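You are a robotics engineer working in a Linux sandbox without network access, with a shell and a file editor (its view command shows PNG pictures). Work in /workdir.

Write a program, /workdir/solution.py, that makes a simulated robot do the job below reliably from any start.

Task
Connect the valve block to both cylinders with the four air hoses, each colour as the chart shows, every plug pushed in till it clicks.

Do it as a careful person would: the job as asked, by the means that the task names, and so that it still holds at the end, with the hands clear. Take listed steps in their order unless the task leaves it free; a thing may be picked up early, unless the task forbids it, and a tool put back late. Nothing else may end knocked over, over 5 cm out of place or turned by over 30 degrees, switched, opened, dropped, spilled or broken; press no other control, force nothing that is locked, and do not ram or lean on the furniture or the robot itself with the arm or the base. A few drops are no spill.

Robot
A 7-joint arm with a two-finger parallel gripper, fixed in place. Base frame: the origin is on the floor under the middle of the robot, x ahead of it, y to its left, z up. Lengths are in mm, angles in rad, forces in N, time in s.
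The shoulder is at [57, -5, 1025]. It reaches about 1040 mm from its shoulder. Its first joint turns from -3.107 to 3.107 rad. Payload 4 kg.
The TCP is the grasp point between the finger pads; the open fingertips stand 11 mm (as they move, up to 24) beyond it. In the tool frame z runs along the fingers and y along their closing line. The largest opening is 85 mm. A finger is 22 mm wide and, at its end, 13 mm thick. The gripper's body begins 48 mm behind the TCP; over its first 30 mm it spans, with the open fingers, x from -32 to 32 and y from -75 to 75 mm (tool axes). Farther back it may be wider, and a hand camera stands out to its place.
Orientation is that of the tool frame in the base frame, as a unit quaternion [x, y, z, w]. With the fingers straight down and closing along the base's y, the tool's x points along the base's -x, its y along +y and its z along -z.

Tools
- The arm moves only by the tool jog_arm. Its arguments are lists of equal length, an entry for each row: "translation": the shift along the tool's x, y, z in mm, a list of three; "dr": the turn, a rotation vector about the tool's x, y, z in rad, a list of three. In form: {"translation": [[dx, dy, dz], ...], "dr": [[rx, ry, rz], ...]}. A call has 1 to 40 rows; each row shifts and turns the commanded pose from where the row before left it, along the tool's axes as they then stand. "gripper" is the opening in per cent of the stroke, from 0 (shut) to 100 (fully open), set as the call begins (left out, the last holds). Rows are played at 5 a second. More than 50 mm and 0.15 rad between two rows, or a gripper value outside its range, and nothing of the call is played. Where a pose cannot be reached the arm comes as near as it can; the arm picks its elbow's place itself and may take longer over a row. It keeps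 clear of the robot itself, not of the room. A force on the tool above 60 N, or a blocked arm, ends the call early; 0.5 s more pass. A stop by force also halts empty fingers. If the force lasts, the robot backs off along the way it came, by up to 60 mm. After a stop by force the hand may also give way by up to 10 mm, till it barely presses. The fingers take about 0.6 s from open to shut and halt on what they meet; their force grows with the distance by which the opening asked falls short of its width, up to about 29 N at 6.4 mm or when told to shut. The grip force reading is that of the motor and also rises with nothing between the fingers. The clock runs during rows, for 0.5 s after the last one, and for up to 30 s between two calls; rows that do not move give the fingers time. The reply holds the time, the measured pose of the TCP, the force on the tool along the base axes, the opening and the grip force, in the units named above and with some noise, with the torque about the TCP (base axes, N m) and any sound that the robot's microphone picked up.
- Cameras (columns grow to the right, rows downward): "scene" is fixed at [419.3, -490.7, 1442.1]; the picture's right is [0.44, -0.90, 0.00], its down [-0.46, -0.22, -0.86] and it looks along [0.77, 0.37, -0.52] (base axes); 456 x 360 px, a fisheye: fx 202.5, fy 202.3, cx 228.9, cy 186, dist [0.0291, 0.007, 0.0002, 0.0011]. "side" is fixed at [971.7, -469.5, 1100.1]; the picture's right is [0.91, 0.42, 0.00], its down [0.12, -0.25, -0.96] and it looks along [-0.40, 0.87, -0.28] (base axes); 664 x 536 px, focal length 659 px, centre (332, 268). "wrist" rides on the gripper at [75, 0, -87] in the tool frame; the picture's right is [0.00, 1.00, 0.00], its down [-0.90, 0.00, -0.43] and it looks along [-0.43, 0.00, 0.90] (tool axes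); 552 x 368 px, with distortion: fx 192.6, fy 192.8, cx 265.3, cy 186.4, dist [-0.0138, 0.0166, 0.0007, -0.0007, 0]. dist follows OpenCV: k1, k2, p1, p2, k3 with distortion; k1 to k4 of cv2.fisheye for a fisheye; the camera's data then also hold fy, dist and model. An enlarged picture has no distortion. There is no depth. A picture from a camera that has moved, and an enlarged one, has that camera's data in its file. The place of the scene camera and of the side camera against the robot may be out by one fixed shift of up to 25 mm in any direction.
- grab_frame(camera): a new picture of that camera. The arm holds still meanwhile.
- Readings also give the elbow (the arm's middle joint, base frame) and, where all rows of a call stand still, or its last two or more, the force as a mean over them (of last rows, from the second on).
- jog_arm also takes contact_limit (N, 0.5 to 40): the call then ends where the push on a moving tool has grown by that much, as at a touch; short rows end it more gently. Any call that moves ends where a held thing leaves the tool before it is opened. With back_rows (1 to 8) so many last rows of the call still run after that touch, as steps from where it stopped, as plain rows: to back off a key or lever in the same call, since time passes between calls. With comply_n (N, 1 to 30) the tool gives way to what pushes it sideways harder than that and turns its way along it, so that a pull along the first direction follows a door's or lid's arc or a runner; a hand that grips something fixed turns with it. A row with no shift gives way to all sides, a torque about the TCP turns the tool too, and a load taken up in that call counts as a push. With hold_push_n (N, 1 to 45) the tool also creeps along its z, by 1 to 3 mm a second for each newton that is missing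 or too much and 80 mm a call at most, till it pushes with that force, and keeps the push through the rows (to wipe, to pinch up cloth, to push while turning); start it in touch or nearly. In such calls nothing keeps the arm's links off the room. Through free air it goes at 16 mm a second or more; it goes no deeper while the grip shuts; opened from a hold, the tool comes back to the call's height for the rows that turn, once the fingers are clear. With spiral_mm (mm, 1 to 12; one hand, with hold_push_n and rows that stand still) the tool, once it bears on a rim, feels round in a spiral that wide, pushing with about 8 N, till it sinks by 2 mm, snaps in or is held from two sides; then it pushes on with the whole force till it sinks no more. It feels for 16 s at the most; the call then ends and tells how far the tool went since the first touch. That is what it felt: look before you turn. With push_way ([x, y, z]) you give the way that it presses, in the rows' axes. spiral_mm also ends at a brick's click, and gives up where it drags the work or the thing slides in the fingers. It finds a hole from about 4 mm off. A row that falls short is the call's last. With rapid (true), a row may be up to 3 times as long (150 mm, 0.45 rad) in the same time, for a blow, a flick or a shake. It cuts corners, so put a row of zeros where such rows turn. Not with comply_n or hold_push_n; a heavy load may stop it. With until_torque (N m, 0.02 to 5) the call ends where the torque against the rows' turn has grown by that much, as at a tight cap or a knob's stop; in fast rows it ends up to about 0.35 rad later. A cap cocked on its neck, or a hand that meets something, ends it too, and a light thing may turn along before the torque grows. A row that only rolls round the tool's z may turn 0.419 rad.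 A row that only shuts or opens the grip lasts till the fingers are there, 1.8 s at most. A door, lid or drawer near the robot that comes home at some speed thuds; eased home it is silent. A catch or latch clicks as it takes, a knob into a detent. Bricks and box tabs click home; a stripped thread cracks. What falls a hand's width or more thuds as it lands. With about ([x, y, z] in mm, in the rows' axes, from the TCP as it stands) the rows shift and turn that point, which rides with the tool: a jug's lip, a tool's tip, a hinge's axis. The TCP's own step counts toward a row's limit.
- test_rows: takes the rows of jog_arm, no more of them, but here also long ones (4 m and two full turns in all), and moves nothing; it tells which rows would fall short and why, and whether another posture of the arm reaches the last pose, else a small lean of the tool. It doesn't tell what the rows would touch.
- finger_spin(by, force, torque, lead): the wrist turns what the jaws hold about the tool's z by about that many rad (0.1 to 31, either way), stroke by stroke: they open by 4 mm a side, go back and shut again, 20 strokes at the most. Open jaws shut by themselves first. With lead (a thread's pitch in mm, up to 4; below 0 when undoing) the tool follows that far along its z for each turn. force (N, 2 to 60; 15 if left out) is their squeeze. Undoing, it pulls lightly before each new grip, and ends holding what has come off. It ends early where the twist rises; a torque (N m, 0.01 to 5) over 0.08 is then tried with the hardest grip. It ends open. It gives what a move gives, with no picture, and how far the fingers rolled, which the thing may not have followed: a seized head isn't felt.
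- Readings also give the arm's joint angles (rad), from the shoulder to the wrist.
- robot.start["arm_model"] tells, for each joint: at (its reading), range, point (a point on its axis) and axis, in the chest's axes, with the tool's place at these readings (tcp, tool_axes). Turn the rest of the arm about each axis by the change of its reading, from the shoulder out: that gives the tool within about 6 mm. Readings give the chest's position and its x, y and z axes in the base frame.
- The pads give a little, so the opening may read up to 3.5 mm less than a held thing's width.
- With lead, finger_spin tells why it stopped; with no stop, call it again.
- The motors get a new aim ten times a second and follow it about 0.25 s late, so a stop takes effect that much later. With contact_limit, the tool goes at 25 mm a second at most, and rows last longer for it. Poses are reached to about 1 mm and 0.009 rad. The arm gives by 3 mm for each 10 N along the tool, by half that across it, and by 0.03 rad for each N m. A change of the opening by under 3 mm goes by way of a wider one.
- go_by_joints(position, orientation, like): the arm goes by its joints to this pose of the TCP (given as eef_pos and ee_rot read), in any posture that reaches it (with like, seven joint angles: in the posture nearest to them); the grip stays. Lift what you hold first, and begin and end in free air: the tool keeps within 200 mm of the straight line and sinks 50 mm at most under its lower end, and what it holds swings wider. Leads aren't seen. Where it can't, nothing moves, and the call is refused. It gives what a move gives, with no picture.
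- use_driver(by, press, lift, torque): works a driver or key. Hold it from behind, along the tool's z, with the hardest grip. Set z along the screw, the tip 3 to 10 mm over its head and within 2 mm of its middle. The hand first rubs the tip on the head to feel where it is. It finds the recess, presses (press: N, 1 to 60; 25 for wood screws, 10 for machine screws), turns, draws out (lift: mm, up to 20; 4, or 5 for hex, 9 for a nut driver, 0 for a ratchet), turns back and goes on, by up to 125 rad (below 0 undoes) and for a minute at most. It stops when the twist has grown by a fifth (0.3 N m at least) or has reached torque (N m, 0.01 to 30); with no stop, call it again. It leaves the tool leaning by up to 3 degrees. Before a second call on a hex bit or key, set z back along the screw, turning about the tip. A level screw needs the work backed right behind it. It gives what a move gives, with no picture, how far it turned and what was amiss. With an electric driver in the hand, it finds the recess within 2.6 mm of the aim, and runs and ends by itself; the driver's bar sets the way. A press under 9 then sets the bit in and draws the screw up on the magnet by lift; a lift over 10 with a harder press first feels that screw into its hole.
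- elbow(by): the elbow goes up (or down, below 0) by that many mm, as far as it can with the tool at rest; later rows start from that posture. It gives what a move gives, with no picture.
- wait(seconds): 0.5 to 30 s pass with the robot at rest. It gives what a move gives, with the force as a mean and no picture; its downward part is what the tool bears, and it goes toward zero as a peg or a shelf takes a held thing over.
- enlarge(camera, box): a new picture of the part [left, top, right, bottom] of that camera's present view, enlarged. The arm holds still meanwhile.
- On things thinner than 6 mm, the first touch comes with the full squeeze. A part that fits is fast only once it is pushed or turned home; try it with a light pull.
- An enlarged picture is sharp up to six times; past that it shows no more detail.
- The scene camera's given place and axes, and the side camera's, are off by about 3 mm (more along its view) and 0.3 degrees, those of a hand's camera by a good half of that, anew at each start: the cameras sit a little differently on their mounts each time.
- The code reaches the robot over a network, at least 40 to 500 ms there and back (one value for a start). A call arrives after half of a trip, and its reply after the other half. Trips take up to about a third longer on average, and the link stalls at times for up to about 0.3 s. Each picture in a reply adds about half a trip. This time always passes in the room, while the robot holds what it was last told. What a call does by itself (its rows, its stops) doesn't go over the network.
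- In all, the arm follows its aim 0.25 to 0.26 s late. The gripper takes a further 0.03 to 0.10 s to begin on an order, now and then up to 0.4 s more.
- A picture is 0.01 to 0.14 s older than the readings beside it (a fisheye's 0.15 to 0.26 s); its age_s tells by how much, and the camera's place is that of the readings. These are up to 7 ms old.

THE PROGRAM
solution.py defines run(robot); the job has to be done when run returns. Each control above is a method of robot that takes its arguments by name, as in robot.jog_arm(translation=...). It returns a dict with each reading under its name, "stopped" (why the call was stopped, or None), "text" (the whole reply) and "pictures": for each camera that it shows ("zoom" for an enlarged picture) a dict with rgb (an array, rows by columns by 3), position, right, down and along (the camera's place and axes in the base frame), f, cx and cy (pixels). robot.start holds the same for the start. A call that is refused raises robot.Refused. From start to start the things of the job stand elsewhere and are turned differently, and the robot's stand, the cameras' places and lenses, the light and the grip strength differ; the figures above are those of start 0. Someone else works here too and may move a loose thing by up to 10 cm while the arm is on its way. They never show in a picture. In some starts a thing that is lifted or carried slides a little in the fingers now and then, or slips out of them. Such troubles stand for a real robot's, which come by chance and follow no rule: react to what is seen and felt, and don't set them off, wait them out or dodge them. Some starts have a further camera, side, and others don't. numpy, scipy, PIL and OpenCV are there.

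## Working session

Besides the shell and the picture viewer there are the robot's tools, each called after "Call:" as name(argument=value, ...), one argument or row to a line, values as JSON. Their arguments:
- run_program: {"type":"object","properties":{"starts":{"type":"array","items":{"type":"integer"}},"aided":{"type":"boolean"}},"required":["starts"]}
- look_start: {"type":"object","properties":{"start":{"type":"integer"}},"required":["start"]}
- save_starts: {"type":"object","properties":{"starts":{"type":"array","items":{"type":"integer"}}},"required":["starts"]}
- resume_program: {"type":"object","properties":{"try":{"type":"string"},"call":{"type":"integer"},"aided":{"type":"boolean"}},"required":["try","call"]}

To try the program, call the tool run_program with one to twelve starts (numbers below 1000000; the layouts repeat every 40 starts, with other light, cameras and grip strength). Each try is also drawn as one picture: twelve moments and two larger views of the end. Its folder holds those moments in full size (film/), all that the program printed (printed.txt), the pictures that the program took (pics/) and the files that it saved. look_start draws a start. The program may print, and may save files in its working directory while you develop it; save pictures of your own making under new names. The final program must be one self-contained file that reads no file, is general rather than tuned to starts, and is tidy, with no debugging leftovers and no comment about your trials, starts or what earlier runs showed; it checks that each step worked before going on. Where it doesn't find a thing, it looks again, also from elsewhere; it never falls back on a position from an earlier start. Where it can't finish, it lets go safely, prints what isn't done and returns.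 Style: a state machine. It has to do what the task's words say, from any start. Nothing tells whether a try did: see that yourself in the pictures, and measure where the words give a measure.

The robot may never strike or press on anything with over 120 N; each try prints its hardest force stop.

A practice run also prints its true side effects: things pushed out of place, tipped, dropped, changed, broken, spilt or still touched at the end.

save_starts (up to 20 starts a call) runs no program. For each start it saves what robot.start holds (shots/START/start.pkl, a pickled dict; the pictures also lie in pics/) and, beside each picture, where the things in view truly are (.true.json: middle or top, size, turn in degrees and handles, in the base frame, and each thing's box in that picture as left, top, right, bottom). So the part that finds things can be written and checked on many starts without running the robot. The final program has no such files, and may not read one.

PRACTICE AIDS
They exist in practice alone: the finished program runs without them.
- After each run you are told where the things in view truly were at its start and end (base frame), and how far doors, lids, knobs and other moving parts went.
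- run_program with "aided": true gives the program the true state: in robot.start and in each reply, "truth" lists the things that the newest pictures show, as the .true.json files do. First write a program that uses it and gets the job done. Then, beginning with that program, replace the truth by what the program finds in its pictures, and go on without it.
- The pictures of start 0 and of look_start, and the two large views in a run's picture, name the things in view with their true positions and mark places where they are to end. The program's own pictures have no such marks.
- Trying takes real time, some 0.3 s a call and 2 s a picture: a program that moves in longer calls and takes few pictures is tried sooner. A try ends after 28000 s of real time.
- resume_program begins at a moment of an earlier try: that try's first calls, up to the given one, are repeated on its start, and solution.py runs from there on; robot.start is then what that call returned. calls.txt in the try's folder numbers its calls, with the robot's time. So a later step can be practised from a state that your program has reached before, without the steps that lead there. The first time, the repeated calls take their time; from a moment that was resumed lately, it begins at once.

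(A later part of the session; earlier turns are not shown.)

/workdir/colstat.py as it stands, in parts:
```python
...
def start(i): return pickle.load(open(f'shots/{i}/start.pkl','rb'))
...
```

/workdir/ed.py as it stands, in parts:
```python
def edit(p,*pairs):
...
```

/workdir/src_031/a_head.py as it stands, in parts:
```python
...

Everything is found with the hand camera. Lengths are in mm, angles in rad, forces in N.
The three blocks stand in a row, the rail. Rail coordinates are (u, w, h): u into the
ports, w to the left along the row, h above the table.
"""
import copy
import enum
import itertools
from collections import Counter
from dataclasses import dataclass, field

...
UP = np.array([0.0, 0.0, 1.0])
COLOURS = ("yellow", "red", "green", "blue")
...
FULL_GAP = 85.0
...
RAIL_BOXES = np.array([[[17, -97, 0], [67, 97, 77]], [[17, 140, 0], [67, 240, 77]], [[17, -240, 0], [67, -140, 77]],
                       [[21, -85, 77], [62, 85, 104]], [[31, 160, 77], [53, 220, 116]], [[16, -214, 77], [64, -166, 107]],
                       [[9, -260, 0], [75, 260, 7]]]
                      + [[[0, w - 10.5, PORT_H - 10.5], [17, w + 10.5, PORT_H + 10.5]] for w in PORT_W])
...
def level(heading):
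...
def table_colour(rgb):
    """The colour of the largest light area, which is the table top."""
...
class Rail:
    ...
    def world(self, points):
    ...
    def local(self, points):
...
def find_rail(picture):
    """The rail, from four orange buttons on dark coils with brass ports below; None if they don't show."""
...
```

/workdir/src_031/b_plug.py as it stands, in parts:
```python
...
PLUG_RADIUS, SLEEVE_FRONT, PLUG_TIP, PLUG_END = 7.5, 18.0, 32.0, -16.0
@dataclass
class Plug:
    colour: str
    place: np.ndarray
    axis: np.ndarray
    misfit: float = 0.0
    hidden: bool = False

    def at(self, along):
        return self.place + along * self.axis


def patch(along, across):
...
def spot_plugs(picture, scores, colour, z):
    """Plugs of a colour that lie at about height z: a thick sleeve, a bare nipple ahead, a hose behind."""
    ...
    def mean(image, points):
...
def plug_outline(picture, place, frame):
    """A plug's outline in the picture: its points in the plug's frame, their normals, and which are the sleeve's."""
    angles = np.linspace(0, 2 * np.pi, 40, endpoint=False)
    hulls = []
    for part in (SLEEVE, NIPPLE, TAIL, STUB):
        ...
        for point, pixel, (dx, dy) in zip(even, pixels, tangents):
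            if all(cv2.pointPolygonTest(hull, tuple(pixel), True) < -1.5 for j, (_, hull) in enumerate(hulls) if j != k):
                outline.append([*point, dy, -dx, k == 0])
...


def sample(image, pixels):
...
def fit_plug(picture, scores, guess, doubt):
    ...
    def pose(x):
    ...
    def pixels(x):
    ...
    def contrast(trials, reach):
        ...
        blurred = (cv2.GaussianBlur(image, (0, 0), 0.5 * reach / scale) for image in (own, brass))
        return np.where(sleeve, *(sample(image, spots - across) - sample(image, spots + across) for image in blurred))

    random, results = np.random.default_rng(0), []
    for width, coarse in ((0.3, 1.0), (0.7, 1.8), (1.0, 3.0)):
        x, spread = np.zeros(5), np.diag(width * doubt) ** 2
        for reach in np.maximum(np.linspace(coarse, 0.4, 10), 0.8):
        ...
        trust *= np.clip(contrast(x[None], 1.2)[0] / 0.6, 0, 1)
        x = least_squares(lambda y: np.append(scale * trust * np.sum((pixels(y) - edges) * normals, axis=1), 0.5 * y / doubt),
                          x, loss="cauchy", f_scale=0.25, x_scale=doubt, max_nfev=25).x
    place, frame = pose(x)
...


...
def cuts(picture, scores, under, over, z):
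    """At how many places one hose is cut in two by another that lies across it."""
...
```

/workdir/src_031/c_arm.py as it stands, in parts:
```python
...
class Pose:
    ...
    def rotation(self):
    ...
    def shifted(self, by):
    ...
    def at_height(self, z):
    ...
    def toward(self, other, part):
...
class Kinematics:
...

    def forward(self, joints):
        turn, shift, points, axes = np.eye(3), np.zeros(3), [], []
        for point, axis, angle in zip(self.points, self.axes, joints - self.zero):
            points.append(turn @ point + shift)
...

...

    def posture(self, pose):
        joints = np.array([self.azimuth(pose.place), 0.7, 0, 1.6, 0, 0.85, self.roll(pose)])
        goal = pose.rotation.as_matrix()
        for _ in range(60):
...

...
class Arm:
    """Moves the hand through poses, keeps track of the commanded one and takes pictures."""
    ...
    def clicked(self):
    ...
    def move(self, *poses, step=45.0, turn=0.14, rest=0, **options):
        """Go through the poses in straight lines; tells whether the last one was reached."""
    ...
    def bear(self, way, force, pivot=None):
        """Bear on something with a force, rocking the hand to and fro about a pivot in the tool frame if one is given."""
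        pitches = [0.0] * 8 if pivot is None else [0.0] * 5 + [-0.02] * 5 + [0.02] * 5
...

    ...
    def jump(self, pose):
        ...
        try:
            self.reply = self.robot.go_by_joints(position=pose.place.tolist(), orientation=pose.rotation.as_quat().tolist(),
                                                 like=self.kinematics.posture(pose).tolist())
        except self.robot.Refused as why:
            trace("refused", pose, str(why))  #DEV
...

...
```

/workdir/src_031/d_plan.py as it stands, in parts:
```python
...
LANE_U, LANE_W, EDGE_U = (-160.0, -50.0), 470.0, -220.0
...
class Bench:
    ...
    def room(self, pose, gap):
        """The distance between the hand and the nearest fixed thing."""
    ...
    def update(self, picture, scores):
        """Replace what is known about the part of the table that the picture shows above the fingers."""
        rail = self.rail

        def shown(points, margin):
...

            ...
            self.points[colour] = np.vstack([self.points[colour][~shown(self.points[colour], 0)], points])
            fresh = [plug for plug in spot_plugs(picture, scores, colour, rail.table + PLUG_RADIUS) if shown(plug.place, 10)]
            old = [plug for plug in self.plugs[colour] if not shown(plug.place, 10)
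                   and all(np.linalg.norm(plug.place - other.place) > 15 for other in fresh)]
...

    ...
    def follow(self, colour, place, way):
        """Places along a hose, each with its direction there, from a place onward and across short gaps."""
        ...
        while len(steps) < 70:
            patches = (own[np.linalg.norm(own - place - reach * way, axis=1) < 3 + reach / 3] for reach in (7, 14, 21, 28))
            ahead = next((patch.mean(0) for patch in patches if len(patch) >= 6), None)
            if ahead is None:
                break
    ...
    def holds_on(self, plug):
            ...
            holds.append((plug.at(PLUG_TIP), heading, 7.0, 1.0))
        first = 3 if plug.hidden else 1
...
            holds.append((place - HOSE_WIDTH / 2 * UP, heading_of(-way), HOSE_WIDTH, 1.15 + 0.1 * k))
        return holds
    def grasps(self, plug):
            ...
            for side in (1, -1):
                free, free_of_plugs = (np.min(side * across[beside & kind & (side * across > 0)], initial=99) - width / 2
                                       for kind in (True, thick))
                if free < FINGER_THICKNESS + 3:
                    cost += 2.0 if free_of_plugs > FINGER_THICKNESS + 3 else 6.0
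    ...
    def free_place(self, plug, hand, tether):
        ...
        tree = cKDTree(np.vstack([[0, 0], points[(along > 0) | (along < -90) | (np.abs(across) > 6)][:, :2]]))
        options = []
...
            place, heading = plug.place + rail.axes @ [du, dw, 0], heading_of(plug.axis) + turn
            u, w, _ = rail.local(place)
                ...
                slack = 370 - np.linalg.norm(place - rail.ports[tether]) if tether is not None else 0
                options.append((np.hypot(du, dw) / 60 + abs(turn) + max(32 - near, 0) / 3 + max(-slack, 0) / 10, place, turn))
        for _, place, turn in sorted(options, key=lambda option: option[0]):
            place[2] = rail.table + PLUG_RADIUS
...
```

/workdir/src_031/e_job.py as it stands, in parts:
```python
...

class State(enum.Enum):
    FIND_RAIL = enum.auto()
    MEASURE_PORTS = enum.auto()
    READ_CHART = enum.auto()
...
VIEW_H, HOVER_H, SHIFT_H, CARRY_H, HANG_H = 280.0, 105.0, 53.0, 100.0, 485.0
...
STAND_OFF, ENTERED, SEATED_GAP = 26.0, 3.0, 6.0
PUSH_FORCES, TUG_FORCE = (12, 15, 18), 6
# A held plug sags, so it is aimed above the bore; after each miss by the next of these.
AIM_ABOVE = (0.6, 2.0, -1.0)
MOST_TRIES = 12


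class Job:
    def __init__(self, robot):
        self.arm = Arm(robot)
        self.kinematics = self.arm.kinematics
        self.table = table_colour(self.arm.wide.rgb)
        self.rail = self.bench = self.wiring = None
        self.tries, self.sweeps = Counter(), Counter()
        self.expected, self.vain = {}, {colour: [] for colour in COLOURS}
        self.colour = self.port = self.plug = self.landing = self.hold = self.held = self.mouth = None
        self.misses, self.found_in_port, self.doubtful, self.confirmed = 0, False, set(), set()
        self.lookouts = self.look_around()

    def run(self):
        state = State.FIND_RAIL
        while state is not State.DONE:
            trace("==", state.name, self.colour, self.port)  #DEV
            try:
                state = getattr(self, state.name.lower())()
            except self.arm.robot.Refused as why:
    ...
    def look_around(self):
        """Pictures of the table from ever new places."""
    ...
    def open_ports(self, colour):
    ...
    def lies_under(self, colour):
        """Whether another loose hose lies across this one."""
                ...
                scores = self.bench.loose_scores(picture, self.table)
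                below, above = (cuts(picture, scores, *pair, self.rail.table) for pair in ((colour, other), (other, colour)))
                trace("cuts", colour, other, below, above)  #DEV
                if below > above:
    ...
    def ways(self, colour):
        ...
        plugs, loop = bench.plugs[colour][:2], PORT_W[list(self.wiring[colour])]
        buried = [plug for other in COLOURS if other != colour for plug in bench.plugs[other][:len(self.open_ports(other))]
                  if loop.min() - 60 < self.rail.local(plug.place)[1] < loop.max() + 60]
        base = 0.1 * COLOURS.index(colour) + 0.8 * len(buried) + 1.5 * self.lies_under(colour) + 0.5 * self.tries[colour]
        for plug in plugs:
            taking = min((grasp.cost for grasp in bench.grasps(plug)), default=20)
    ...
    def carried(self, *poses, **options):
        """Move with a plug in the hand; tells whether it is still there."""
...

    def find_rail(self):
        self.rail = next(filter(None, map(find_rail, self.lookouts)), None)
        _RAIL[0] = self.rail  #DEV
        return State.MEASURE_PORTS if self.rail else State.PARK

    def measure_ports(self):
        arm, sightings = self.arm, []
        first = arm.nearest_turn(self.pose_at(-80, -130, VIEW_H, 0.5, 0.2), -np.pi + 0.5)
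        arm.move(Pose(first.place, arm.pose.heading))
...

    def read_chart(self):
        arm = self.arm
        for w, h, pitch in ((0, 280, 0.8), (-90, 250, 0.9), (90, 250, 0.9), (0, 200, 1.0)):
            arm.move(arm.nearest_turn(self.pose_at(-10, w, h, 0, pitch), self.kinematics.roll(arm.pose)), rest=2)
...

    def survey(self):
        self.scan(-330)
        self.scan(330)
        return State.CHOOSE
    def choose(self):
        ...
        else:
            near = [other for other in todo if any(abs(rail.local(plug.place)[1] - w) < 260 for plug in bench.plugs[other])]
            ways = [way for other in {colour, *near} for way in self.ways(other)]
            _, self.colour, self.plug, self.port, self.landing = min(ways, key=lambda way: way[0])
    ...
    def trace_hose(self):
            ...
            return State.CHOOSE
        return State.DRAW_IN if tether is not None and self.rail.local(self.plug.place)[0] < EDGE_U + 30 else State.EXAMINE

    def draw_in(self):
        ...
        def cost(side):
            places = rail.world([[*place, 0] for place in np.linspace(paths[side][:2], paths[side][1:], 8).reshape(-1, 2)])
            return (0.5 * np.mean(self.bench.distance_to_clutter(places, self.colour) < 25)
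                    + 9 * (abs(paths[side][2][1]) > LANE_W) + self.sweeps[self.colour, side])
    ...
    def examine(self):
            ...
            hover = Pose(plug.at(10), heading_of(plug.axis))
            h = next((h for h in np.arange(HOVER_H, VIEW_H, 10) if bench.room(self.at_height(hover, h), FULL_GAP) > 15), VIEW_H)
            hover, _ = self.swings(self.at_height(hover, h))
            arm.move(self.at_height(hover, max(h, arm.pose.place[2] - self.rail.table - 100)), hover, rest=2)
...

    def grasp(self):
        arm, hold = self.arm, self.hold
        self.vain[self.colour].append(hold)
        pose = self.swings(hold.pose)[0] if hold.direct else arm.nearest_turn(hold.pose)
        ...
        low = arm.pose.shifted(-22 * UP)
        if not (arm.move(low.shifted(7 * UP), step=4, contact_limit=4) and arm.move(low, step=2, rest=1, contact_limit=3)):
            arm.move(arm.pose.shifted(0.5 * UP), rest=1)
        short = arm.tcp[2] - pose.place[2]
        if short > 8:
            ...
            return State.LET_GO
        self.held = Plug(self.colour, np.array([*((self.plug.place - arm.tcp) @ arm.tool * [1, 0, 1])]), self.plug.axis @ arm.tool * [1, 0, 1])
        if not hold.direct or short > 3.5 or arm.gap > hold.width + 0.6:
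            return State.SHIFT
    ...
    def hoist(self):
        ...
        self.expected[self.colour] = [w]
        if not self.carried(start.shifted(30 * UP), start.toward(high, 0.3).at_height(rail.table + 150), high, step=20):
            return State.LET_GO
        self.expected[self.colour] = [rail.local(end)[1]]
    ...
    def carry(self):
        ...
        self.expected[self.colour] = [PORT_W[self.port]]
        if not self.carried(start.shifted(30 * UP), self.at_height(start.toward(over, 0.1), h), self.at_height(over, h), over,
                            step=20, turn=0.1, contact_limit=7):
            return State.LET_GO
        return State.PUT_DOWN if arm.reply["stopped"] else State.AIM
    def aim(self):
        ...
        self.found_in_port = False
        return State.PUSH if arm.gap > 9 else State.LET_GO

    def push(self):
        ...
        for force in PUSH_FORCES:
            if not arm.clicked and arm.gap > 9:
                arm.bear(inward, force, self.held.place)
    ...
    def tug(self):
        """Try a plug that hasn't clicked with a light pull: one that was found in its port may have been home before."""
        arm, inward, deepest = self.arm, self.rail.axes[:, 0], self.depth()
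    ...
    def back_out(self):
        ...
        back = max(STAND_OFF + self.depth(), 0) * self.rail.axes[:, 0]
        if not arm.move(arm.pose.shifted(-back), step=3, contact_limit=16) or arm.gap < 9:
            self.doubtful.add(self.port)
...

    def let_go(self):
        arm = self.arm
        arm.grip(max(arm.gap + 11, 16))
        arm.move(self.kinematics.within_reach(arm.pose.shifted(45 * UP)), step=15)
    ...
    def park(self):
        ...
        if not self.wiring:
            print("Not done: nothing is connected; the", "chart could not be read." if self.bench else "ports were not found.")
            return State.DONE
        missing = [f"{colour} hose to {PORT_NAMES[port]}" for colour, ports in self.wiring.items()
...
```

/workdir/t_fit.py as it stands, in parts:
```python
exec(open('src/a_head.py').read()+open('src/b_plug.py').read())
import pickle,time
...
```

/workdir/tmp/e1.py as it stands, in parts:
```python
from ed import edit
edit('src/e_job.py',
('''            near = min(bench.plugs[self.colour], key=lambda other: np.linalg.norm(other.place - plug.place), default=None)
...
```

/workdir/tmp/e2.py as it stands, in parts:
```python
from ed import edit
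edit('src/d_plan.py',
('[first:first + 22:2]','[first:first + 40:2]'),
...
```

```bash
cd /workdir && cat > tmp/e3.py <<'EOF'
from ed import edit
edit('src/a_head.py',
('''Everything is found with the hand camera. Lengths are in mm, angles in rad, forces in N.
The three blocks stand in a row, the rail. Rail coordinates are (u, w, h): u into the
ports, w to the left along the row, h above the table.
''','''Everything is found with the hand camera. Lengths are in mm, angles in rad, forces in N.
The three blocks stand in a row, the rail. Rail coordinates are (u, w, h): u into the
ports, w to the left along the row, h above the table.

The job is a state machine (see Job). After FIND_RAIL, MEASURE_PORTS, READ_CHART and SURVEY,
each plug goes through CHOOSE, EXAMINE, GRASP, HOIST (a hose's first plug) or CARRY (its
second), AIM, PUSH, RELEASE and LET_GO. INSPECT and PARK end the job. The other states
recover from a plug that is hidden, lies badly, has slipped or hasn't clicked.
'''),
('''                       [[21, -85, 77], [62, 85, 104]], [[31, 160, 77], [53, 220, 116]], [[16, -214, 77], [64, -166, 107]],
                       [[9, -260, 0], [75, 260, 7]]]''',
'''                       [[21, -85, 77], [62, 85, 104]], [[31, 160, 77], [53, 220, 116]],
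                       [[16, -214, 77], [64, -166, 107]], [[9, -260, 0], [75, 260, 7]]]'''))
edit('src/b_plug.py',
('''class Plug:
    colour''','''class Plug:
    """A plug's pose and how badly it fits its picture. A hidden one is only inferred."""
    colour'''),
('''            if all(cv2.pointPolygonTest(hull, tuple(pixel), True) < -1.5 for j, (_, hull) in enumerate(hulls) if j != k):''',
'''            if all(cv2.pointPolygonTest(hull, tuple(pixel), True) < -1.5 for _, hull in hulls[:k] + hulls[k + 1:]):'''),
('''        return np.where(sleeve, *(sample(image, spots - across) - sample(image, spots + across) for image in blurred))
''','''        return np.where(sleeve, *(sample(image, spots - across) - sample(image, spots + across) for image in blurred))

    def off_edges(x):
        return np.append(scale * trust * np.sum((pixels(x) - edges) * normals, axis=1), 0.5 * x / doubt)
'''),
('''        x = least_squares(lambda y: np.append(scale * trust * np.sum((pixels(y) - edges) * normals, axis=1), 0.5 * y / doubt),
                          x, loss="cauchy", f_scale=0.25, x_scale=doubt, max_nfev=25).x''',
'''        x = least_squares(off_edges, x, loss="cauchy", f_scale=0.25, x_scale=doubt, max_nfev=25).x'''))
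edit('src/c_arm.py',
('''"""Bear on something with a force, rocking the hand to and fro about a pivot in the tool frame if one is given."""''',
 '''"""Bear on something with a force; with a pivot in the tool frame, rock the hand to and fro about it."""'''),
('''            self.reply = self.robot.go_by_joints(position=pose.place.tolist(), orientation=pose.rotation.as_quat().tolist(),
''','''            self.reply = self.robot.go_by_joints(position=pose.place.tolist(),
                                                 orientation=pose.rotation.as_quat().tolist(),
'''),
('''    def forward(self, joints):
''','''    def forward(self, joints):
        """The TCP, the tool's axes, and each joint's point and axis at these joint angles."""
'''),
('''    def posture(self, pose):
''','''    def posture(self, pose):
        """Joint angles for a pose, with the elbow up and away from the joints' limits."""
'''))
edit('src/d_plan.py',
('''that the picture shows above the fingers."""''','''that the picture shows."""'''),
('''            fresh = [plug for plug in spot_plugs(picture, scores, colour, rail.table + PLUG_RADIUS) if shown(plug.place, 10)]
''','''            spotted = spot_plugs(picture, scores, colour, rail.table + PLUG_RADIUS)
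            fresh = [plug for plug in spotted if shown(plug.place, 10)]
'''),
('''            patches = (own[np.linalg.norm(own - place - reach * way, axis=1) < 3 + reach / 3] for reach in (7, 14, 21, 28))
            ahead = next((patch.mean(0) for patch in patches if len(patch) >= 6), None)
''','''            bits = (own[np.linalg.norm(own - place - reach * way, axis=1) < 3 + reach / 3] for reach in (7, 14, 21, 28))
            ahead = next((bit.mean(0) for bit in bits if len(bit) >= 6), None)
'''),
('''        first = 3 if plug.hidden else 1
        for k, (place, way) in enumerate(self.follow(plug.colour, plug.at(PLUG_END), -level(heading))[first:first + 40:2]):
''','''        hose, first = self.follow(plug.colour, plug.at(PLUG_END), -level(heading)), 3 if plug.hidden else 1
        for k, (place, way) in enumerate(hose[first:first + 40:2]):
'''),
('''                free, free_of_plugs = (np.min(side * across[beside & kind & (side * across > 0)], initial=99) - width / 2
                                       for kind in (True, thick))
''','''                here = beside & (side * across > 0)
                free, free_of_plugs = (np.min(side * across[kind], initial=99) - width / 2
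                                       for kind in (here, here & thick))
'''),
('''        options = []
        for du, dw, turn in itertools.product(range(-200, 141, 20), range(-200, 201, 20), (0, 0.5, -0.5, 1, -1, 1.5, -1.5)):
''','''        options, turns = [], (0, 0.5, -0.5, 1, -1, 1.5, -1.5)
        for du, dw, turn in itertools.product(range(-200, 141, 20), range(-200, 201, 20), turns):
'''),
('''                options.append((np.hypot(du, dw) / 60 + abs(turn) + max(32 - near, 0) / 3 + max(-slack, 0) / 10, place, turn))
''','''                cost = np.hypot(du, dw) / 60 + abs(turn) + max(32 - near, 0) / 3 + max(-slack, 0) / 10
                options.append((cost, place, turn))
'''))
edit('src/e_job.py',
('''class State(enum.Enum):
''','''class State(enum.Enum):
    """Each state is worked by the method of Job with its name, which returns the next state."""
'''),
('''PUSH_FORCES, TUG_FORCE = (12, 15, 18), 6
''','''PUSH_FORCES, TUG_FORCE = (12, 15, 18), 6
# Fingers that are shut further than this no longer hold a sleeve.
SLEEVE_GAP = 9.0
'''),
('''class Job:
    def __init__(self, robot):
        self.arm = Arm(robot)
        self.kinematics = self.arm.kinematics
        self.table = table_colour(self.arm.wide.rgb)
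        self.rail = self.bench = self.wiring = None
        self.tries, self.sweeps = Counter(), Counter()
        self.expected, self.vain = {}, {colour: [] for colour in COLOURS}
        self.colour = self.port = self.plug = self.landing = self.hold = self.held = self.mouth = None
        self.misses, self.found_in_port, self.doubtful, self.confirmed = 0, False, set(), set()
        self.lookouts = self.look_around()
''','''class Job:
    """The state machine."""

    def __init__(self, robot):
        self.arm = Arm(robot)
        self.kinematics = self.arm.kinematics
        self.table = table_colour(self.arm.wide.rgb)
        self.lookouts = self.look_around()
        self.rail = self.bench = self.wiring = None
        # For each colour: what has been tried with it, and where along the rail its free plug should be.
        self.tries, self.sweeps = Counter(), Counter()
        self.vain, self.expected = {colour: [] for colour in COLOURS}, {}
        # The plug in work: as it lay (plug), how it is taken (hold), and as it sits in the tool frame (held).
        self.colour = self.port = self.plug = self.landing = self.hold = self.held = self.mouth = None
        self.misses, self.found_in_port = 0, False
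        # Ports whose plug hasn't clicked, and ports whose plug has clicked and has been seen home.
        self.doubtful, self.confirmed = set(), set()
'''),
('''                below, above = (cuts(picture, scores, *pair, self.rail.table) for pair in ((colour, other), (other, colour)))
''','''                below = cuts(picture, scores, colour, other, self.rail.table)
                above = cuts(picture, scores, other, colour, self.rail.table)
'''),
('''        buried = [plug for other in COLOURS if other != colour for plug in bench.plugs[other][:len(self.open_ports(other))]
                  if loop.min() - 60 < self.rail.local(plug.place)[1] < loop.max() + 60]
        base = 0.1 * COLOURS.index(colour) + 0.8 * len(buried) + 1.5 * self.lies_under(colour) + 0.5 * self.tries[colour]
''','''        buried = sum(loop.min() - 60 < self.rail.local(plug.place)[1] < loop.max() + 60
                     for other in COLOURS if other != colour
                     for plug in bench.plugs[other][:len(self.open_ports(other))])
        base = 0.1 * COLOURS.index(colour) + 0.8 * buried + 1.5 * self.lies_under(colour) + 0.5 * self.tries[colour]
'''),
('''    def find_rail(self):
''','''    def find_rail(self):
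        """Look for the blocks, from ever new places."""
'''),
('''    def measure_ports(self):
''','''    def measure_ports(self):
        """Measure the ports from three sides, which also calibrates the hand camera."""
'''),
('''    def read_chart(self):
''','''    def read_chart(self):
        """Read from the chart behind the blocks which colour goes to which port."""
'''),
('''    def survey(self):
''','''    def survey(self):
        """Look where the hoses lie."""
'''),
('''            near = [other for other in todo if any(abs(rail.local(plug.place)[1] - w) < 260 for plug in bench.plugs[other])]
''','''            near = [other for other in todo for plug in bench.plugs[other] if abs(rail.local(plug.place)[1] - w) < 260]
'''),
('''        return State.DRAW_IN if tether is not None and self.rail.local(self.plug.place)[0] < EDGE_U + 30 else State.EXAMINE
''','''        hangs = tether is not None and self.rail.local(self.plug.place)[0] < EDGE_U + 30
        return State.DRAW_IN if hangs else State.EXAMINE
'''),
('''            places = rail.world([[*place, 0] for place in np.linspace(paths[side][:2], paths[side][1:], 8).reshape(-1, 2)])
''','''            track = np.linspace(paths[side][:2], paths[side][1:], 8).reshape(-1, 2)
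            places = rail.world([[*place, 0] for place in track])
'''),
('''            h = next((h for h in np.arange(HOVER_H, VIEW_H, 10) if bench.room(self.at_height(hover, h), FULL_GAP) > 15), VIEW_H)
''','''            heights = np.arange(HOVER_H, VIEW_H, 10)
            h = next((h for h in heights if bench.room(self.at_height(hover, h), FULL_GAP) > 15), VIEW_H)
'''),
('''    def grasp(self):
''','''    def grasp(self):
        """Feel down to the plug, shut the fingers, and tell by their gap what they hold."""
'''),
('''        if not (arm.move(low.shifted(7 * UP), step=4, contact_limit=4) and arm.move(low, step=2, rest=1, contact_limit=3)):
''','''        if not (arm.move(low.shifted(7 * UP), step=4, contact_limit=4)
                and arm.move(low, step=2, rest=1, contact_limit=3)):
'''),
('''        self.held = Plug(self.colour, np.array([*((self.plug.place - arm.tcp) @ arm.tool * [1, 0, 1])]), self.plug.axis @ arm.tool * [1, 0, 1])
''','''        centred = arm.tool * [1, 0, 1]
        self.held = Plug(self.colour, (self.plug.place - arm.tcp) @ centred, self.plug.axis @ centred)
'''),
('''        if not self.carried(start.shifted(30 * UP), start.toward(high, 0.3).at_height(rail.table + 150), high, step=20):
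''','''        if not self.carried(start.shifted(30 * UP), start.toward(high, 0.3).at_height(rail.table + 150), high, step=20):
'''),
('''        if not self.carried(start.shifted(30 * UP), self.at_height(start.toward(over, 0.1), h), self.at_height(over, h), over,
                            step=20, turn=0.1, contact_limit=7):
''','''        path = start.shifted(30 * UP), self.at_height(start.toward(over, 0.1), h), self.at_height(over, h), over
        if not self.carried(*path, step=20, turn=0.1, contact_limit=7):
'''),
('''return State.PUSH if arm.gap > 9 else''','''return State.PUSH if arm.gap > SLEEVE_GAP else'''),
('''if not arm.clicked and arm.gap > 9:''','''if not arm.clicked and arm.gap > SLEEVE_GAP:'''),
('''contact_limit=16) or arm.gap < 9:''','''contact_limit=16) or arm.gap < SLEEVE_GAP:'''),
('''"""Try a plug that hasn't clicked with a light pull: one that was found in its port may have been home before."""''',
 '''"""Try a plug that hasn't clicked with a light pull: one that was found in its port may already be home."""'''),
('''    def let_go(self):
''','''    def let_go(self):
        """Open the fingers a little and lift them away."""
'''),
('''            print("Not done: nothing is connected; the", "chart could not be read." if self.bench else "ports were not found.")
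''','''            why = "the chart could not be read" if self.bench else "the ports were not found"
            print(f"Not done: no hose is connected, since {why}.")
'''))
EOF
PYTHONPATH=. python3 tmp/e3.py && ./build.sh && python3 final.py tmp/final.py && grep -n "HOLD_DEPTH, HOSE\|^VIEW_H" -A4 tmp/final.py | head -30
```

```text
used once: []
no docstring: ['__init__', 'project', '__init__', 'misses', '__init__', '__init__', '__init__', '__init__', 'run', 'cost']
['_RAIL', '_RAIL', '_RAIL', '_RAIL', '_RAIL'] 1481 lines
709:HOLD_DEPTH, HOSE_WIDTH = 17.0, 4.5
710-# A plug is taken with its tip this much down in the fingers, since the hose's weight turns it up.
711-PITCH = 0.1
712-FINGER_THICKNESS, FINGER_WIDTH = 13.0, 22.0
713-CHART_BOX = np.array([[150, -400, 0], [500, 400, 280]])
--
948:VIEW_H, HOVER_H, SHIFT_H, CARRY_H, HANG_H = 280.0, 105.0, 53.0, 100.0, 485.0
949-HANG_BACK = 85.0
950-STAND_OFF, ENTERED, SEATED_GAP = 26.0, 3.0, 6.0
951-PUSH_FORCES, TUG_FORCE = (12, 15, 18), 6
952-# Fingers that are shut further than this no longer hold a sleeve.
```

Call:
run_program(
  starts=[54,55,56,57,58,60,61,64,66,67,69,71],
)

```text
start 54: the program ran to its end; ended at 864 s after 365 calls; force stops 0; side effects: none; picture: runs/032_start54/film.png
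truly, at the start (base frame, mm): red air hose middle [491.0, -387.0, 743.0]; red plug middle [366.0, -343.0, 747.0], turned -72.0 degrees; red plug middle [381.0, -390.0, 747.0], turned -72.0 degrees; blue air hose middle [503.0, 408.0, 739.0]; blue plug middle [383.0, 358.0, 748.0], turned -55.0 degrees; blue plug middle [412.0, 317.0, 747.0], turned -55.0 degrees; yellow air hose middle [525.0, 158.0, 743.0]; yellow plug middle [409.0, 151.0, 747.0], turned -95.0 degrees; yellow plug middle [405.0, 101.0, 747.0], turned -95.0 degrees; green air hose middle [616.0, -597.0, 743.0]; green plug middle [486.0, -584.0, 747.0], turned -85.0 degrees; green plug middle [490.0, -633.0, 747.0], turned -85.0 degrees
truly, at the end (base frame, mm): red air hose middle [374.0, 31.0, 762.0]; red plug middle [490.0, -51.0, 780.0], turned 90.0 degrees; red plug middle [490.0, 42.0, 780.0], turned 90.0 degrees; blue air hose middle [377.0, -216.0, 763.0]; blue plug middle [490.0, -338.0, 780.0], turned 90.0 degrees; blue plug middle [490.0, -97.0, 780.0], turned 91.0 degrees; yellow air hose middle [383.0, -34.0, 760.0]; yellow plug middle [490.0, -143.0, 780.0], turned 89.0 degrees; yellow plug middle [490.0, 98.0, 780.0], turned 91.0 degrees; green air hose middle [374.0, -231.0, 756.0]; green plug middle [490.0, -189.0, 780.0], turned 90.0 degrees; green plug middle [489.0, -282.0, 779.0], turned 89.0 degrees; hose chart middle [752.0, -49.0, 873.0], turned -92.0 degrees
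All four hoses are connected as the chart shows.
[2, 2, 3, 7]

start 55: the program ran to its end; ended at 651 s after 290 calls; force stops 0; side effects: none; picture: runs/032_start55/film.png
truly, at the start (base frame, mm): red air hose middle [452.0, -282.0, 743.0]; red plug middle [331.0, -226.0, 747.0], turned -91.0 degrees; red plug middle [330.0, -276.0, 747.0], turned -91.0 degrees; blue air hose middle [494.0, 422.0, 743.0]; blue plug middle [364.0, 432.0, 747.0], turned -83.0 degrees; blue plug middle [370.0, 382.0, 747.0], turned -83.0 degrees; yellow air hose middle [529.0, 273.0, 744.0]; yellow plug middle [471.0, 218.0, 747.0], turned -96.0 degrees; yellow plug middle [465.0, 169.0, 747.0], turned -97.0 degrees; green air hose middle [556.0, -452.0, 743.0]; green plug middle [436.0, -402.0, 747.0], turned -102.0 degrees; green plug middle [426.0, -451.0, 747.0], turned -102.0 degrees; hose chart middle [708.0, -6.0, 873.0], turned -97.0 degrees
truly, at the end (base frame, mm): red air hose middle [366.0, 112.0, 760.0]; red plug middle [490.0, 49.0, 780.0], turned 90.0 degrees; red plug middle [489.0, 142.0, 780.0], turned 90.0 degrees; blue air hose middle [377.0, -116.0, 763.0]; blue plug middle [490.0, -238.0, 780.0], turned 90.0 degrees; blue plug middle [490.0, 3.0, 780.0], turned 90.0 degrees; yellow air hose middle [398.0, 51.0, 761.0]; yellow plug middle [490.0, -43.0, 780.0], turned 89.0 degrees; yellow plug middle [490.0, 198.0, 780.0], turned 90.0 degrees; green air hose middle [365.0, -134.0, 758.0]; green plug middle [490.0, -182.0, 780.0], turned 90.0 degrees; green plug middle [490.0, -89.0, 780.0], turned 90.0 degrees; hose chart middle [708.0, -6.0, 873.0], turned -97.0 degrees
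All four hoses are connected as the chart shows.
[3, 2, 2, 2]

start 56: the program ran to its end; ended at 749 s after 374 calls; force stops 0; side effects: none; picture: runs/032_start56/film.png
truly, at the start (base frame, mm): red air hose middle [570.0, 198.0, 743.0]; red plug middle [455.0, 139.0, 747.0], turned -21.0 degrees; red plug middle [501.0, 121.0, 747.0], turned -21.0 degrees; blue air hose middle [198.0, 738.0, 743.0]; blue plug middle [84.0, 673.0, 747.0], turned -50.0 degrees; blue plug middle [117.0, 635.0, 747.0], turned -50.0 degrees; yellow air hose middle [188.0, 588.0, 743.0]; yellow plug middle [69.0, 564.0, 747.0], turned -81.0 degrees; yellow plug middle [77.0, 515.0, 747.0], turned -81.0 degrees; green air hose middle [729.0, 53.0, 743.0]; green plug middle [599.0, 62.0, 747.0], turned -83.0 degrees; green plug middle [605.0, 13.0, 747.0], turned -83.0 degrees
truly, at the end (base frame, mm): red air hose middle [241.0, 438.0, 762.0]; red plug middle [382.0, 452.0, 780.0], turned 135.0 degrees; red plug middle [317.0, 518.0, 780.0], turned 136.0 degrees; blue air hose middle [418.0, 257.0, 764.0]; blue plug middle [585.0, 249.0, 780.0], turned 135.0 degrees; blue plug middle [415.0, 419.0, 780.0], turned 135.0 degrees; yellow air hose middle [291.0, 388.0, 759.0]; yellow plug middle [447.0, 387.0, 780.0], turned 134.0 degrees; yellow plug middle [277.0, 557.0, 780.0], turned 135.0 degrees; green air hose middle [422.0, 235.0, 758.0]; green plug middle [545.0, 288.0, 780.0], turned 135.0 degrees; green plug middle [480.0, 354.0, 780.0], turned 135.0 degrees; hose chart middle [642.0, 589.0, 873.0], turned -53.0 degrees
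All four hoses are connected as the chart shows.
[2, 6, 2, 2]

start 57: the program ran to its end; ended at 577 s after 269 calls; force stops 0; side effects: none; picture: runs/032_start57/film.png
truly, at the start (base frame, mm): red air hose middle [531.0, -363.0, 743.0]; red plug middle [443.0, -262.0, 747.0], turned -113.0 degrees; red plug middle [424.0, -308.0, 747.0], turned -113.0 degrees; blue air hose middle [558.0, 345.0, 743.0]; blue plug middle [453.0, 422.0, 747.0], turned -115.0 degrees; blue plug middle [432.0, 377.0, 747.0], turned -115.0 degrees; yellow air hose middle [604.0, 211.0, 743.0]; yellow plug middle [500.0, 289.0, 747.0], turned -116.0 degrees; yellow plug middle [478.0, 244.0, 747.0], turned -116.0 degrees; green air hose middle [574.0, -500.0, 743.0]; green plug middle [444.0, -487.0, 747.0], turned -85.0 degrees; green plug middle [449.0, -537.0, 747.0], turned -85.0 degrees; hose chart middle [783.0, -170.0, 873.0], turned -107.0 degrees
truly, at the end (base frame, mm): red air hose middle [370.0, 73.0, 761.0]; red plug middle [490.0, -1.0, 780.0], turned 91.0 degrees; red plug middle [490.0, 92.0, 780.0], turned 90.0 degrees; blue air hose middle [377.0, -165.0, 763.0]; blue plug middle [490.0, -288.0, 780.0], turned 89.0 degrees; blue plug middle [490.0, -47.0, 780.0], turned 90.0 degrees; yellow air hose middle [379.0, 27.0, 758.0]; yellow plug middle [490.0, -93.0, 780.0], turned 90.0 degrees; yellow plug middle [490.0, 148.0, 780.0], turned 91.0 degrees; green air hose middle [365.0, -184.0, 757.0]; green plug middle [490.0, -232.0, 780.0], turned 90.0 degrees; green plug middle [490.0, -139.0, 780.0], turned 90.0 degrees; hose chart middle [783.0, -170.0, 873.0], turned -107.0 degrees
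All four hoses are connected as the chart shows.
[2, 2, 2, 2]

start 58: the program ran to its end; ended at 538 s after 251 calls; force stops 0; side effects: none; picture: runs/032_start58/film.png
truly, at the start (base frame, mm): red air hose middle [760.0, 151.0, 743.0]; red plug middle [633.0, 196.0, 747.0], turned -100.0 degrees; red plug middle [632.0, 128.0, 747.0], turned -91.0 degrees; blue air hose middle [103.0, 715.0, 743.0]; blue plug middle [28.0, 608.0, 747.0], turned -24.0 degrees; blue plug middle [74.0, 588.0, 747.0], turned -24.0 degrees; yellow air hose middle [253.0, 653.0, 743.0]; yellow plug middle [226.0, 540.0, 747.0], turned -20.0 degrees; yellow plug middle [273.0, 523.0, 747.0], turned -20.0 degrees; green air hose middle [767.0, 169.0, 747.0]; green plug middle [669.0, 82.0, 748.0], turned -42.0 degrees; green plug middle [708.0, 53.0, 748.0], turned -36.0 degrees; hose chart middle [564.0, 665.0, 873.0], turned -27.0 degrees
truly, at the end (base frame, mm): red air hose middle [269.0, 399.0, 762.0]; red plug middle [316.0, 518.0, 780.0], turned 135.0 degrees; red plug middle [382.0, 452.0, 780.0], turned 135.0 degrees; blue air hose middle [419.0, 256.0, 764.0]; blue plug middle [585.0, 249.0, 780.0], turned 135.0 degrees; blue plug middle [415.0, 419.0, 780.0], turned 135.0 degrees; yellow air hose middle [296.0, 388.0, 760.0]; yellow plug middle [446.0, 386.0, 780.0], turned 135.0 degrees; yellow plug middle [276.0, 557.0, 780.0], turned 136.0 degrees; green air hose middle [423.0, 235.0, 758.0]; green plug middle [546.0, 289.0, 780.0], turned 135.0 degrees; green plug middle [480.0, 354.0, 780.0], turned 135.0 degrees
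All four hoses are connected as the chart shows.
[2, 2, 2, 2]

start 60: the program ran to its end; ended at 620 s after 318 calls; force stops 0; side effects: none; picture: runs/032_start60/film.png
truly, at the start (base frame, mm): red air hose middle [468.0, -255.0, 745.0]; red plug middle [387.0, -168.0, 747.0], turned -70.0 degrees; red plug middle [403.0, -215.0, 747.0], turned -70.0 degrees; blue air hose middle [421.0, 470.0, 743.0]; blue plug middle [290.0, 471.0, 747.0], turned -80.0 degrees; blue plug middle [299.0, 422.0, 747.0], turned -80.0 degrees; yellow air hose middle [506.0, 317.0, 743.0]; yellow plug middle [409.0, 305.0, 747.0], turned -112.0 degrees; yellow plug middle [391.0, 258.0, 747.0], turned -112.0 degrees; green air hose middle [423.0, -290.0, 743.0]; green plug middle [296.0, -248.0, 747.0], turned -76.0 degrees; green plug middle [308.0, -296.0, 747.0], turned -76.0 degrees
truly, at the end (base frame, mm): red air hose middle [359.0, 215.0, 761.0]; red plug middle [440.0, 99.0, 780.0], turned 90.0 degrees; red plug middle [440.0, 192.0, 780.0], turned 90.0 degrees; blue air hose middle [327.0, -66.0, 763.0]; blue plug middle [440.0, -188.0, 780.0], turned 90.0 degrees; blue plug middle [440.0, 53.0, 780.0], turned 90.0 degrees; yellow air hose middle [342.0, 104.0, 758.0]; yellow plug middle [439.0, 7.0, 780.0], turned 89.0 degrees; yellow plug middle [439.0, 248.0, 780.0], turned 90.0 degrees; green air hose middle [324.0, -50.0, 759.0]; green plug middle [440.0, -132.0, 780.0], turned 90.0 degrees; green plug middle [440.0, -39.0, 780.0], turned 90.0 degrees
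All four hoses are connected as the chart shows.
[3, 3, 2, 2]

start 61: the program ran to its end; ended at 668 s after 317 calls; force stops 0; side effects: none; picture: runs/032_start61/film.png
truly, at the start (base frame, mm): red air hose middle [699.0, 228.0, 743.0]; red plug middle [574.0, 238.0, 747.0], turned -42.0 degrees; red plug middle [611.0, 204.0, 747.0], turned -42.0 degrees; blue air hose middle [225.0, 594.0, 743.0]; blue plug middle [115.0, 524.0, 747.0], turned -46.0 degrees; blue plug middle [150.0, 488.0, 747.0], turned -46.0 degrees; yellow air hose middle [370.0, 697.0, 744.0]; yellow plug middle [256.0, 635.0, 748.0], turned -50.0 degrees; yellow plug middle [287.0, 597.0, 747.0], turned -51.0 degrees; green air hose middle [882.0, 140.0, 743.0]; green plug middle [768.0, 76.0, 747.0], turned -50.0 degrees; green plug middle [801.0, 38.0, 747.0], turned -50.0 degrees
truly, at the end (base frame, mm): red air hose middle [310.0, 448.0, 763.0]; red plug middle [453.0, 452.0, 780.0], turned 135.0 degrees; red plug middle [387.0, 517.0, 780.0], turned 135.0 degrees; blue air hose middle [490.0, 256.0, 763.0]; blue plug middle [656.0, 249.0, 780.0], turned 135.0 degrees; blue plug middle [486.0, 419.0, 780.0], turned 135.0 degrees; yellow air hose middle [354.0, 394.0, 758.0]; yellow plug middle [518.0, 387.0, 780.0], turned 134.0 degrees; yellow plug middle [348.0, 557.0, 780.0], turned 135.0 degrees; green air hose middle [497.0, 242.0, 758.0]; green plug middle [551.0, 354.0, 780.0], turned 135.0 degrees; green plug middle [616.0, 289.0, 780.0], turned 135.0 degrees; hose chart middle [665.0, 633.0, 873.0], turned -51.0 degrees
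All four hoses are connected as the chart shows.
[3, 4, 2, 2]

start 64: the program ran to its end; ended at 725 s after 324 calls; force stops 0; side effects: none; picture: runs/032_start64/film.png
truly, at the start (base frame, mm): red air hose middle [778.0, 50.0, 743.0]; red plug middle [648.0, 43.0, 747.0], turned -76.0 degrees; red plug middle [660.0, -5.0, 747.0], turned -76.0 degrees; blue air hose middle [141.0, 711.0, 741.0]; blue plug middle [98.0, 588.0, 747.0], turned -8.0 degrees; blue plug middle [148.0, 581.0, 747.0], turned -8.0 degrees; yellow air hose middle [320.0, 579.0, 743.0]; yellow plug middle [218.0, 499.0, 747.0], turned -41.0 degrees; yellow plug middle [255.0, 467.0, 747.0], turned -41.0 degrees; green air hose middle [934.0, 19.0, 743.0]; green plug middle [803.0, 16.0, 747.0], turned -78.0 degrees; green plug middle [814.0, -33.0, 747.0], turned -78.0 degrees
truly, at the end (base frame, mm): red air hose middle [365.0, 362.0, 760.0]; red plug middle [488.0, 417.0, 780.0], turned 135.0 degrees; red plug middle [422.0, 482.0, 780.0], turned 135.0 degrees; blue air hose middle [524.0, 221.0, 764.0]; blue plug middle [691.0, 214.0, 780.0], turned 135.0 degrees; blue plug middle [521.0, 384.0, 780.0], turned 135.0 degrees; yellow air hose middle [390.0, 358.0, 758.0]; yellow plug middle [553.0, 351.0, 780.0], turned 135.0 degrees; yellow plug middle [383.0, 522.0, 780.0], turned 135.0 degrees; green air hose middle [532.0, 206.0, 759.0]; green plug middle [586.0, 319.0, 780.0], turned 135.0 degrees; green plug middle [652.0, 253.0, 780.0], turned 135.0 degrees; hose chart middle [740.0, 564.0, 873.0], turned -37.0 degrees
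All four hoses are connected as the chart shows.
[2, 2, 3, 5]

start 66: the program ran to its end; ended at 602 s after 277 calls; force stops 0; side effects: none; picture: runs/032_start66/film.png
truly, at the start (base frame, mm): red air hose middle [625.0, 274.0, 743.0]; red plug middle [533.0, 178.0, 747.0], turned -13.0 degrees; red plug middle [581.0, 166.0, 747.0], turned -13.0 degrees; blue air hose middle [115.0, 727.0, 743.0]; blue plug middle [-3.0, 673.0, 747.0], turned -55.0 degrees; blue plug middle [25.0, 632.0, 747.0], turned -55.0 degrees; yellow air hose middle [184.0, 587.0, 743.0]; yellow plug middle [107.0, 492.0, 747.0], turned -42.0 degrees; yellow plug middle [144.0, 459.0, 747.0], turned -42.0 degrees; green air hose middle [827.0, 219.0, 743.0]; green plug middle [708.0, 166.0, 747.0], turned -55.0 degrees; green plug middle [736.0, 125.0, 747.0], turned -55.0 degrees
truly, at the end (base frame, mm): red air hose middle [208.0, 459.0, 762.0]; red plug middle [347.0, 487.0, 780.0], turned 135.0 degrees; red plug middle [281.0, 553.0, 780.0], turned 135.0 degrees; blue air hose middle [383.0, 292.0, 764.0]; blue plug middle [550.0, 284.0, 780.0], turned 135.0 degrees; blue plug middle [379.0, 455.0, 780.0], turned 135.0 degrees; yellow air hose middle [254.0, 425.0, 758.0]; yellow plug middle [412.0, 422.0, 780.0], turned 134.0 degrees; yellow plug middle [242.0, 592.0, 780.0], turned 135.0 degrees; green air hose middle [389.0, 269.0, 759.0]; green plug middle [510.0, 324.0, 780.0], turned 135.0 degrees; green plug middle [445.0, 390.0, 780.0], turned 135.0 degrees; hose chart middle [668.0, 566.0, 873.0], turned -47.0 degrees
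All four hoses are connected as the chart shows.
[2, 3, 2, 2]

start 67: the program ran to its end; ended at 562 s after 258 calls; force stops 0; side effects: none; picture: runs/032_start67/film.png
truly, at the start (base frame, mm): red air hose middle [748.0, 206.0, 744.0]; red plug middle [662.0, 113.0, 748.0], turned -31.0 degrees; red plug middle [698.0, 84.0, 747.0], turned -33.0 degrees; blue air hose middle [56.0, 741.0, 743.0]; blue plug middle [-10.0, 628.0, 747.0], turned -19.0 degrees; blue plug middle [38.0, 612.0, 747.0], turned -19.0 degrees; yellow air hose middle [288.0, 682.0, 743.0]; yellow plug middle [197.0, 614.0, 747.0], turned -66.0 degrees; yellow plug middle [217.0, 568.0, 747.0], turned -66.0 degrees; green air hose middle [645.0, 119.0, 743.0]; green plug middle [519.0, 85.0, 747.0], turned -64.0 degrees; green plug middle [541.0, 40.0, 747.0], turned -64.0 degrees
truly, at the end (base frame, mm): red air hose middle [260.0, 397.0, 761.0]; red plug middle [382.0, 452.0, 780.0], turned 135.0 degrees; red plug middle [317.0, 518.0, 780.0], turned 135.0 degrees; blue air hose middle [419.0, 256.0, 763.0]; blue plug middle [585.0, 249.0, 780.0], turned 135.0 degrees; blue plug middle [415.0, 419.0, 780.0], turned 135.0 degrees; yellow air hose middle [296.0, 386.0, 759.0]; yellow plug middle [447.0, 387.0, 780.0], turned 135.0 degrees; yellow plug middle [277.0, 557.0, 780.0], turned 135.0 degrees; green air hose middle [423.0, 235.0, 758.0]; green plug middle [546.0, 288.0, 780.0], turned 135.0 degrees; green plug middle [480.0, 354.0, 780.0], turned 135.0 degrees
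All four hoses are connected as the chart shows.
[2, 3, 2, 2]

start 69: the program ran to its end; ended at 627 s after 253 calls; force stops 0; side effects: none; picture: runs/032_start69/film.png
truly, at the start (base frame, mm): red air hose middle [730.0, 239.0, 743.0]; red plug middle [632.0, 153.0, 747.0], turned -38.0 degrees; red plug middle [672.0, 122.0, 747.0], turned -38.0 degrees; blue air hose middle [154.0, 786.0, 743.0]; blue plug middle [62.0, 695.0, 747.0], turned -34.0 degrees; blue plug middle [103.0, 666.0, 747.0], turned -34.0 degrees; yellow air hose middle [175.0, 657.0, 743.0]; yellow plug middle [52.0, 619.0, 747.0], turned -64.0 degrees; yellow plug middle [74.0, 574.0, 747.0], turned -64.0 degrees; green air hose middle [629.0, 130.0, 746.0]; green plug middle [504.0, 94.0, 747.0], turned -60.0 degrees; green plug middle [529.0, 50.0, 747.0], turned -60.0 degrees
truly, at the end (base frame, mm): red air hose middle [229.0, 428.0, 760.0]; red plug middle [347.0, 487.0, 780.0], turned 135.0 degrees; red plug middle [281.0, 553.0, 780.0], turned 135.0 degrees; blue air hose middle [385.0, 292.0, 758.0]; blue plug middle [550.0, 284.0, 780.0], turned 135.0 degrees; blue plug middle [380.0, 455.0, 780.0], turned 136.0 degrees; yellow air hose middle [249.0, 426.0, 761.0]; yellow plug middle [412.0, 422.0, 780.0], turned 135.0 degrees; yellow plug middle [241.0, 592.0, 780.0], turned 136.0 degrees; green air hose middle [383.0, 275.0, 761.0]; green plug middle [510.0, 324.0, 780.0], turned 135.0 degrees; green plug middle [445.0, 390.0, 780.0], turned 135.0 degrees; hose chart middle [583.0, 656.0, 873.0], turned -42.0 degrees
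All four hoses are connected as the chart shows.
[2, 2, 2, 2]

start 71: the program ran to its end; ended at 630 s after 261 calls; force stops 0; side effects: none; picture: runs/032_start71/film.png
truly, at the start (base frame, mm): red air hose middle [726.0, 225.0, 743.0]; red plug middle [596.0, 217.0, 747.0], turned -75.0 degrees; red plug middle [609.0, 169.0, 747.0], turned -75.0 degrees; blue air hose middle [236.0, 737.0, 743.0]; blue plug middle [105.0, 735.0, 747.0], turned -78.0 degrees; blue plug middle [117.0, 686.0, 747.0], turned -78.0 degrees; yellow air hose middle [186.0, 558.0, 743.0]; yellow plug middle [82.0, 483.0, 747.0], turned -44.0 degrees; yellow plug middle [118.0, 448.0, 747.0], turned -44.0 degrees; green air hose middle [651.0, 180.0, 749.0]; green plug middle [592.0, 64.0, 747.0], turned -15.0 degrees; green plug middle [640.0, 51.0, 747.0], turned -15.0 degrees
truly, at the end (base frame, mm): red air hose middle [233.0, 435.0, 761.0]; red plug middle [281.0, 553.0, 780.0], turned 135.0 degrees; red plug middle [347.0, 487.0, 780.0], turned 135.0 degrees; blue air hose middle [383.0, 291.0, 767.0]; blue plug middle [550.0, 284.0, 780.0], turned 135.0 degrees; blue plug middle [380.0, 455.0, 780.0], turned 135.0 degrees; yellow air hose middle [248.0, 428.0, 758.0]; yellow plug middle [412.0, 422.0, 780.0], turned 135.0 degrees; yellow plug middle [242.0, 592.0, 780.0], turned 135.0 degrees; green air hose middle [388.0, 269.0, 761.0]; green plug middle [510.0, 324.0, 780.0], turned 135.0 degrees; green plug middle [445.0, 390.0, 780.0], turned 135.0 degrees
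All four hoses are connected as the chart shows.
[2, 2, 2, 2]
```

```bash
cd /workdir && for s in 54 56 61 64; do python3 ls.py 032_start$s | cut -c1-190; done; grep -l thud runs/032_*/log.txt runs/029_*/log.txt
```

```text
# 032_start54 t 864 14 tries
   t308 g5 [-3.7 -511.7 5.9] h-175 s1 m0.09 g29/15 c1.06 l0.18 !SHIFT P([-85.9 -451.2 26.5] -355 l0.18) !stop
   t569 b7 [-68.6 -211.0 8.8] h-49 s-2 m0.11 g29/15 c0.14 l0.06 C !PUT_DOWN held [5.0 -0.9 16.4] [-99.5 -0.1 10.4] 0.26
   t623 !thud b7 [-15.9 -196.3 13.0] h-36 s-25 m0.27 g18/4 c3.55 .touch
   t668 b7 [-23.5 -191.7 8.3] h-33 s-2 m0.12 g14/4 c4.05 .touch
   t695 b7 [-24.5 -191.1 7.9] h-33 s-2 m0.12 g14/4 c4.15 .touch
   t733 b7 [-26.5 -189.2 8.3] h-34 s-2 m0.12 g14/4 c4.25 .touch !SHIFT P([-157.6 -186.6 30.3] -394 l0.01)
# 032_start56 t 749 12 tries
   t260 r2 [-108.6 7.1 7.5] h-38 s0 m0.00 g18/4 c2.65 .touch !SHIFT P([-203.2 196.4 24.5] -62 l0.00)
   t306 r2 [-142.5 21.0 8.2] h-37 s-3 m0.13 g24/15 c2.70 l0.05 !SHIFT P([-144.0 -21.0 26.5] -37 l0.05)
   t343 r2 [-144.1 9.1 4.7] h-53 s0 m0.00 g14/4 c2.35 .touch !SHIFT P([-184.7 89.2 24.6] -89 l0.00) !stop
   t390 r2 [-141.0 -15.9 8.3] h-37 s-1 m0.09 g18/7 c1.66 .touch !SHIFT P([-116.4 -57.6 24.2] -37 l0.00)
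# 032_start61 t 668 11 tries
   t46 y4 [-9.3 340.6 10.3] h174 s-4 m0.12 g18/4 c2.08 l0.02 !SHIFT P([6.9 395.9 23.7] -184 l0.02)
   t190 r1 [-67.3 -214.4 5.9] h-178 s1 m0.10 g29/15 c0.70 !SHIFT P([-106.3 -214.9 25.0] -358 l0.00)
   t297 r2 [-133.2 26.5 6.3] h-29 s-1 m0.39 g24/15 c2.70 l0.08 .touch !SHIFT P([-156.2 5.0 30.9] -29 l0.08) !stop
# 032_start64 t 725 10 tries
   t311 g5 [-91.0 -484.8 7.3] h147 s1 m0.09 g29/15 c0.98 l0.14 !SHIFT P([-151.9 -442.3 27.3] -393 l0.14)
   t568 b7 [-71.6 -214.8 8.4] h-50 s-1 m0.11 g29/15 c0.00 l0.08 C ok13.8 !MISS tug 13.76 11.36 3.47 False True held [-0.7 1.8 16.8] [-99.3 -0.1 12.1] 0.30
   t642 I 0:-1 1:-1 2:-1 3:-0 4:-1 5:-0 6:0 7:0 !REGRASP ok14.6 !MISS tug 14.57 12.30 3.13 True True held [-0.7 1.8 16.8] [-99.3 -0.1 12.1] 0.30
runs/032_start54/log.txt
```

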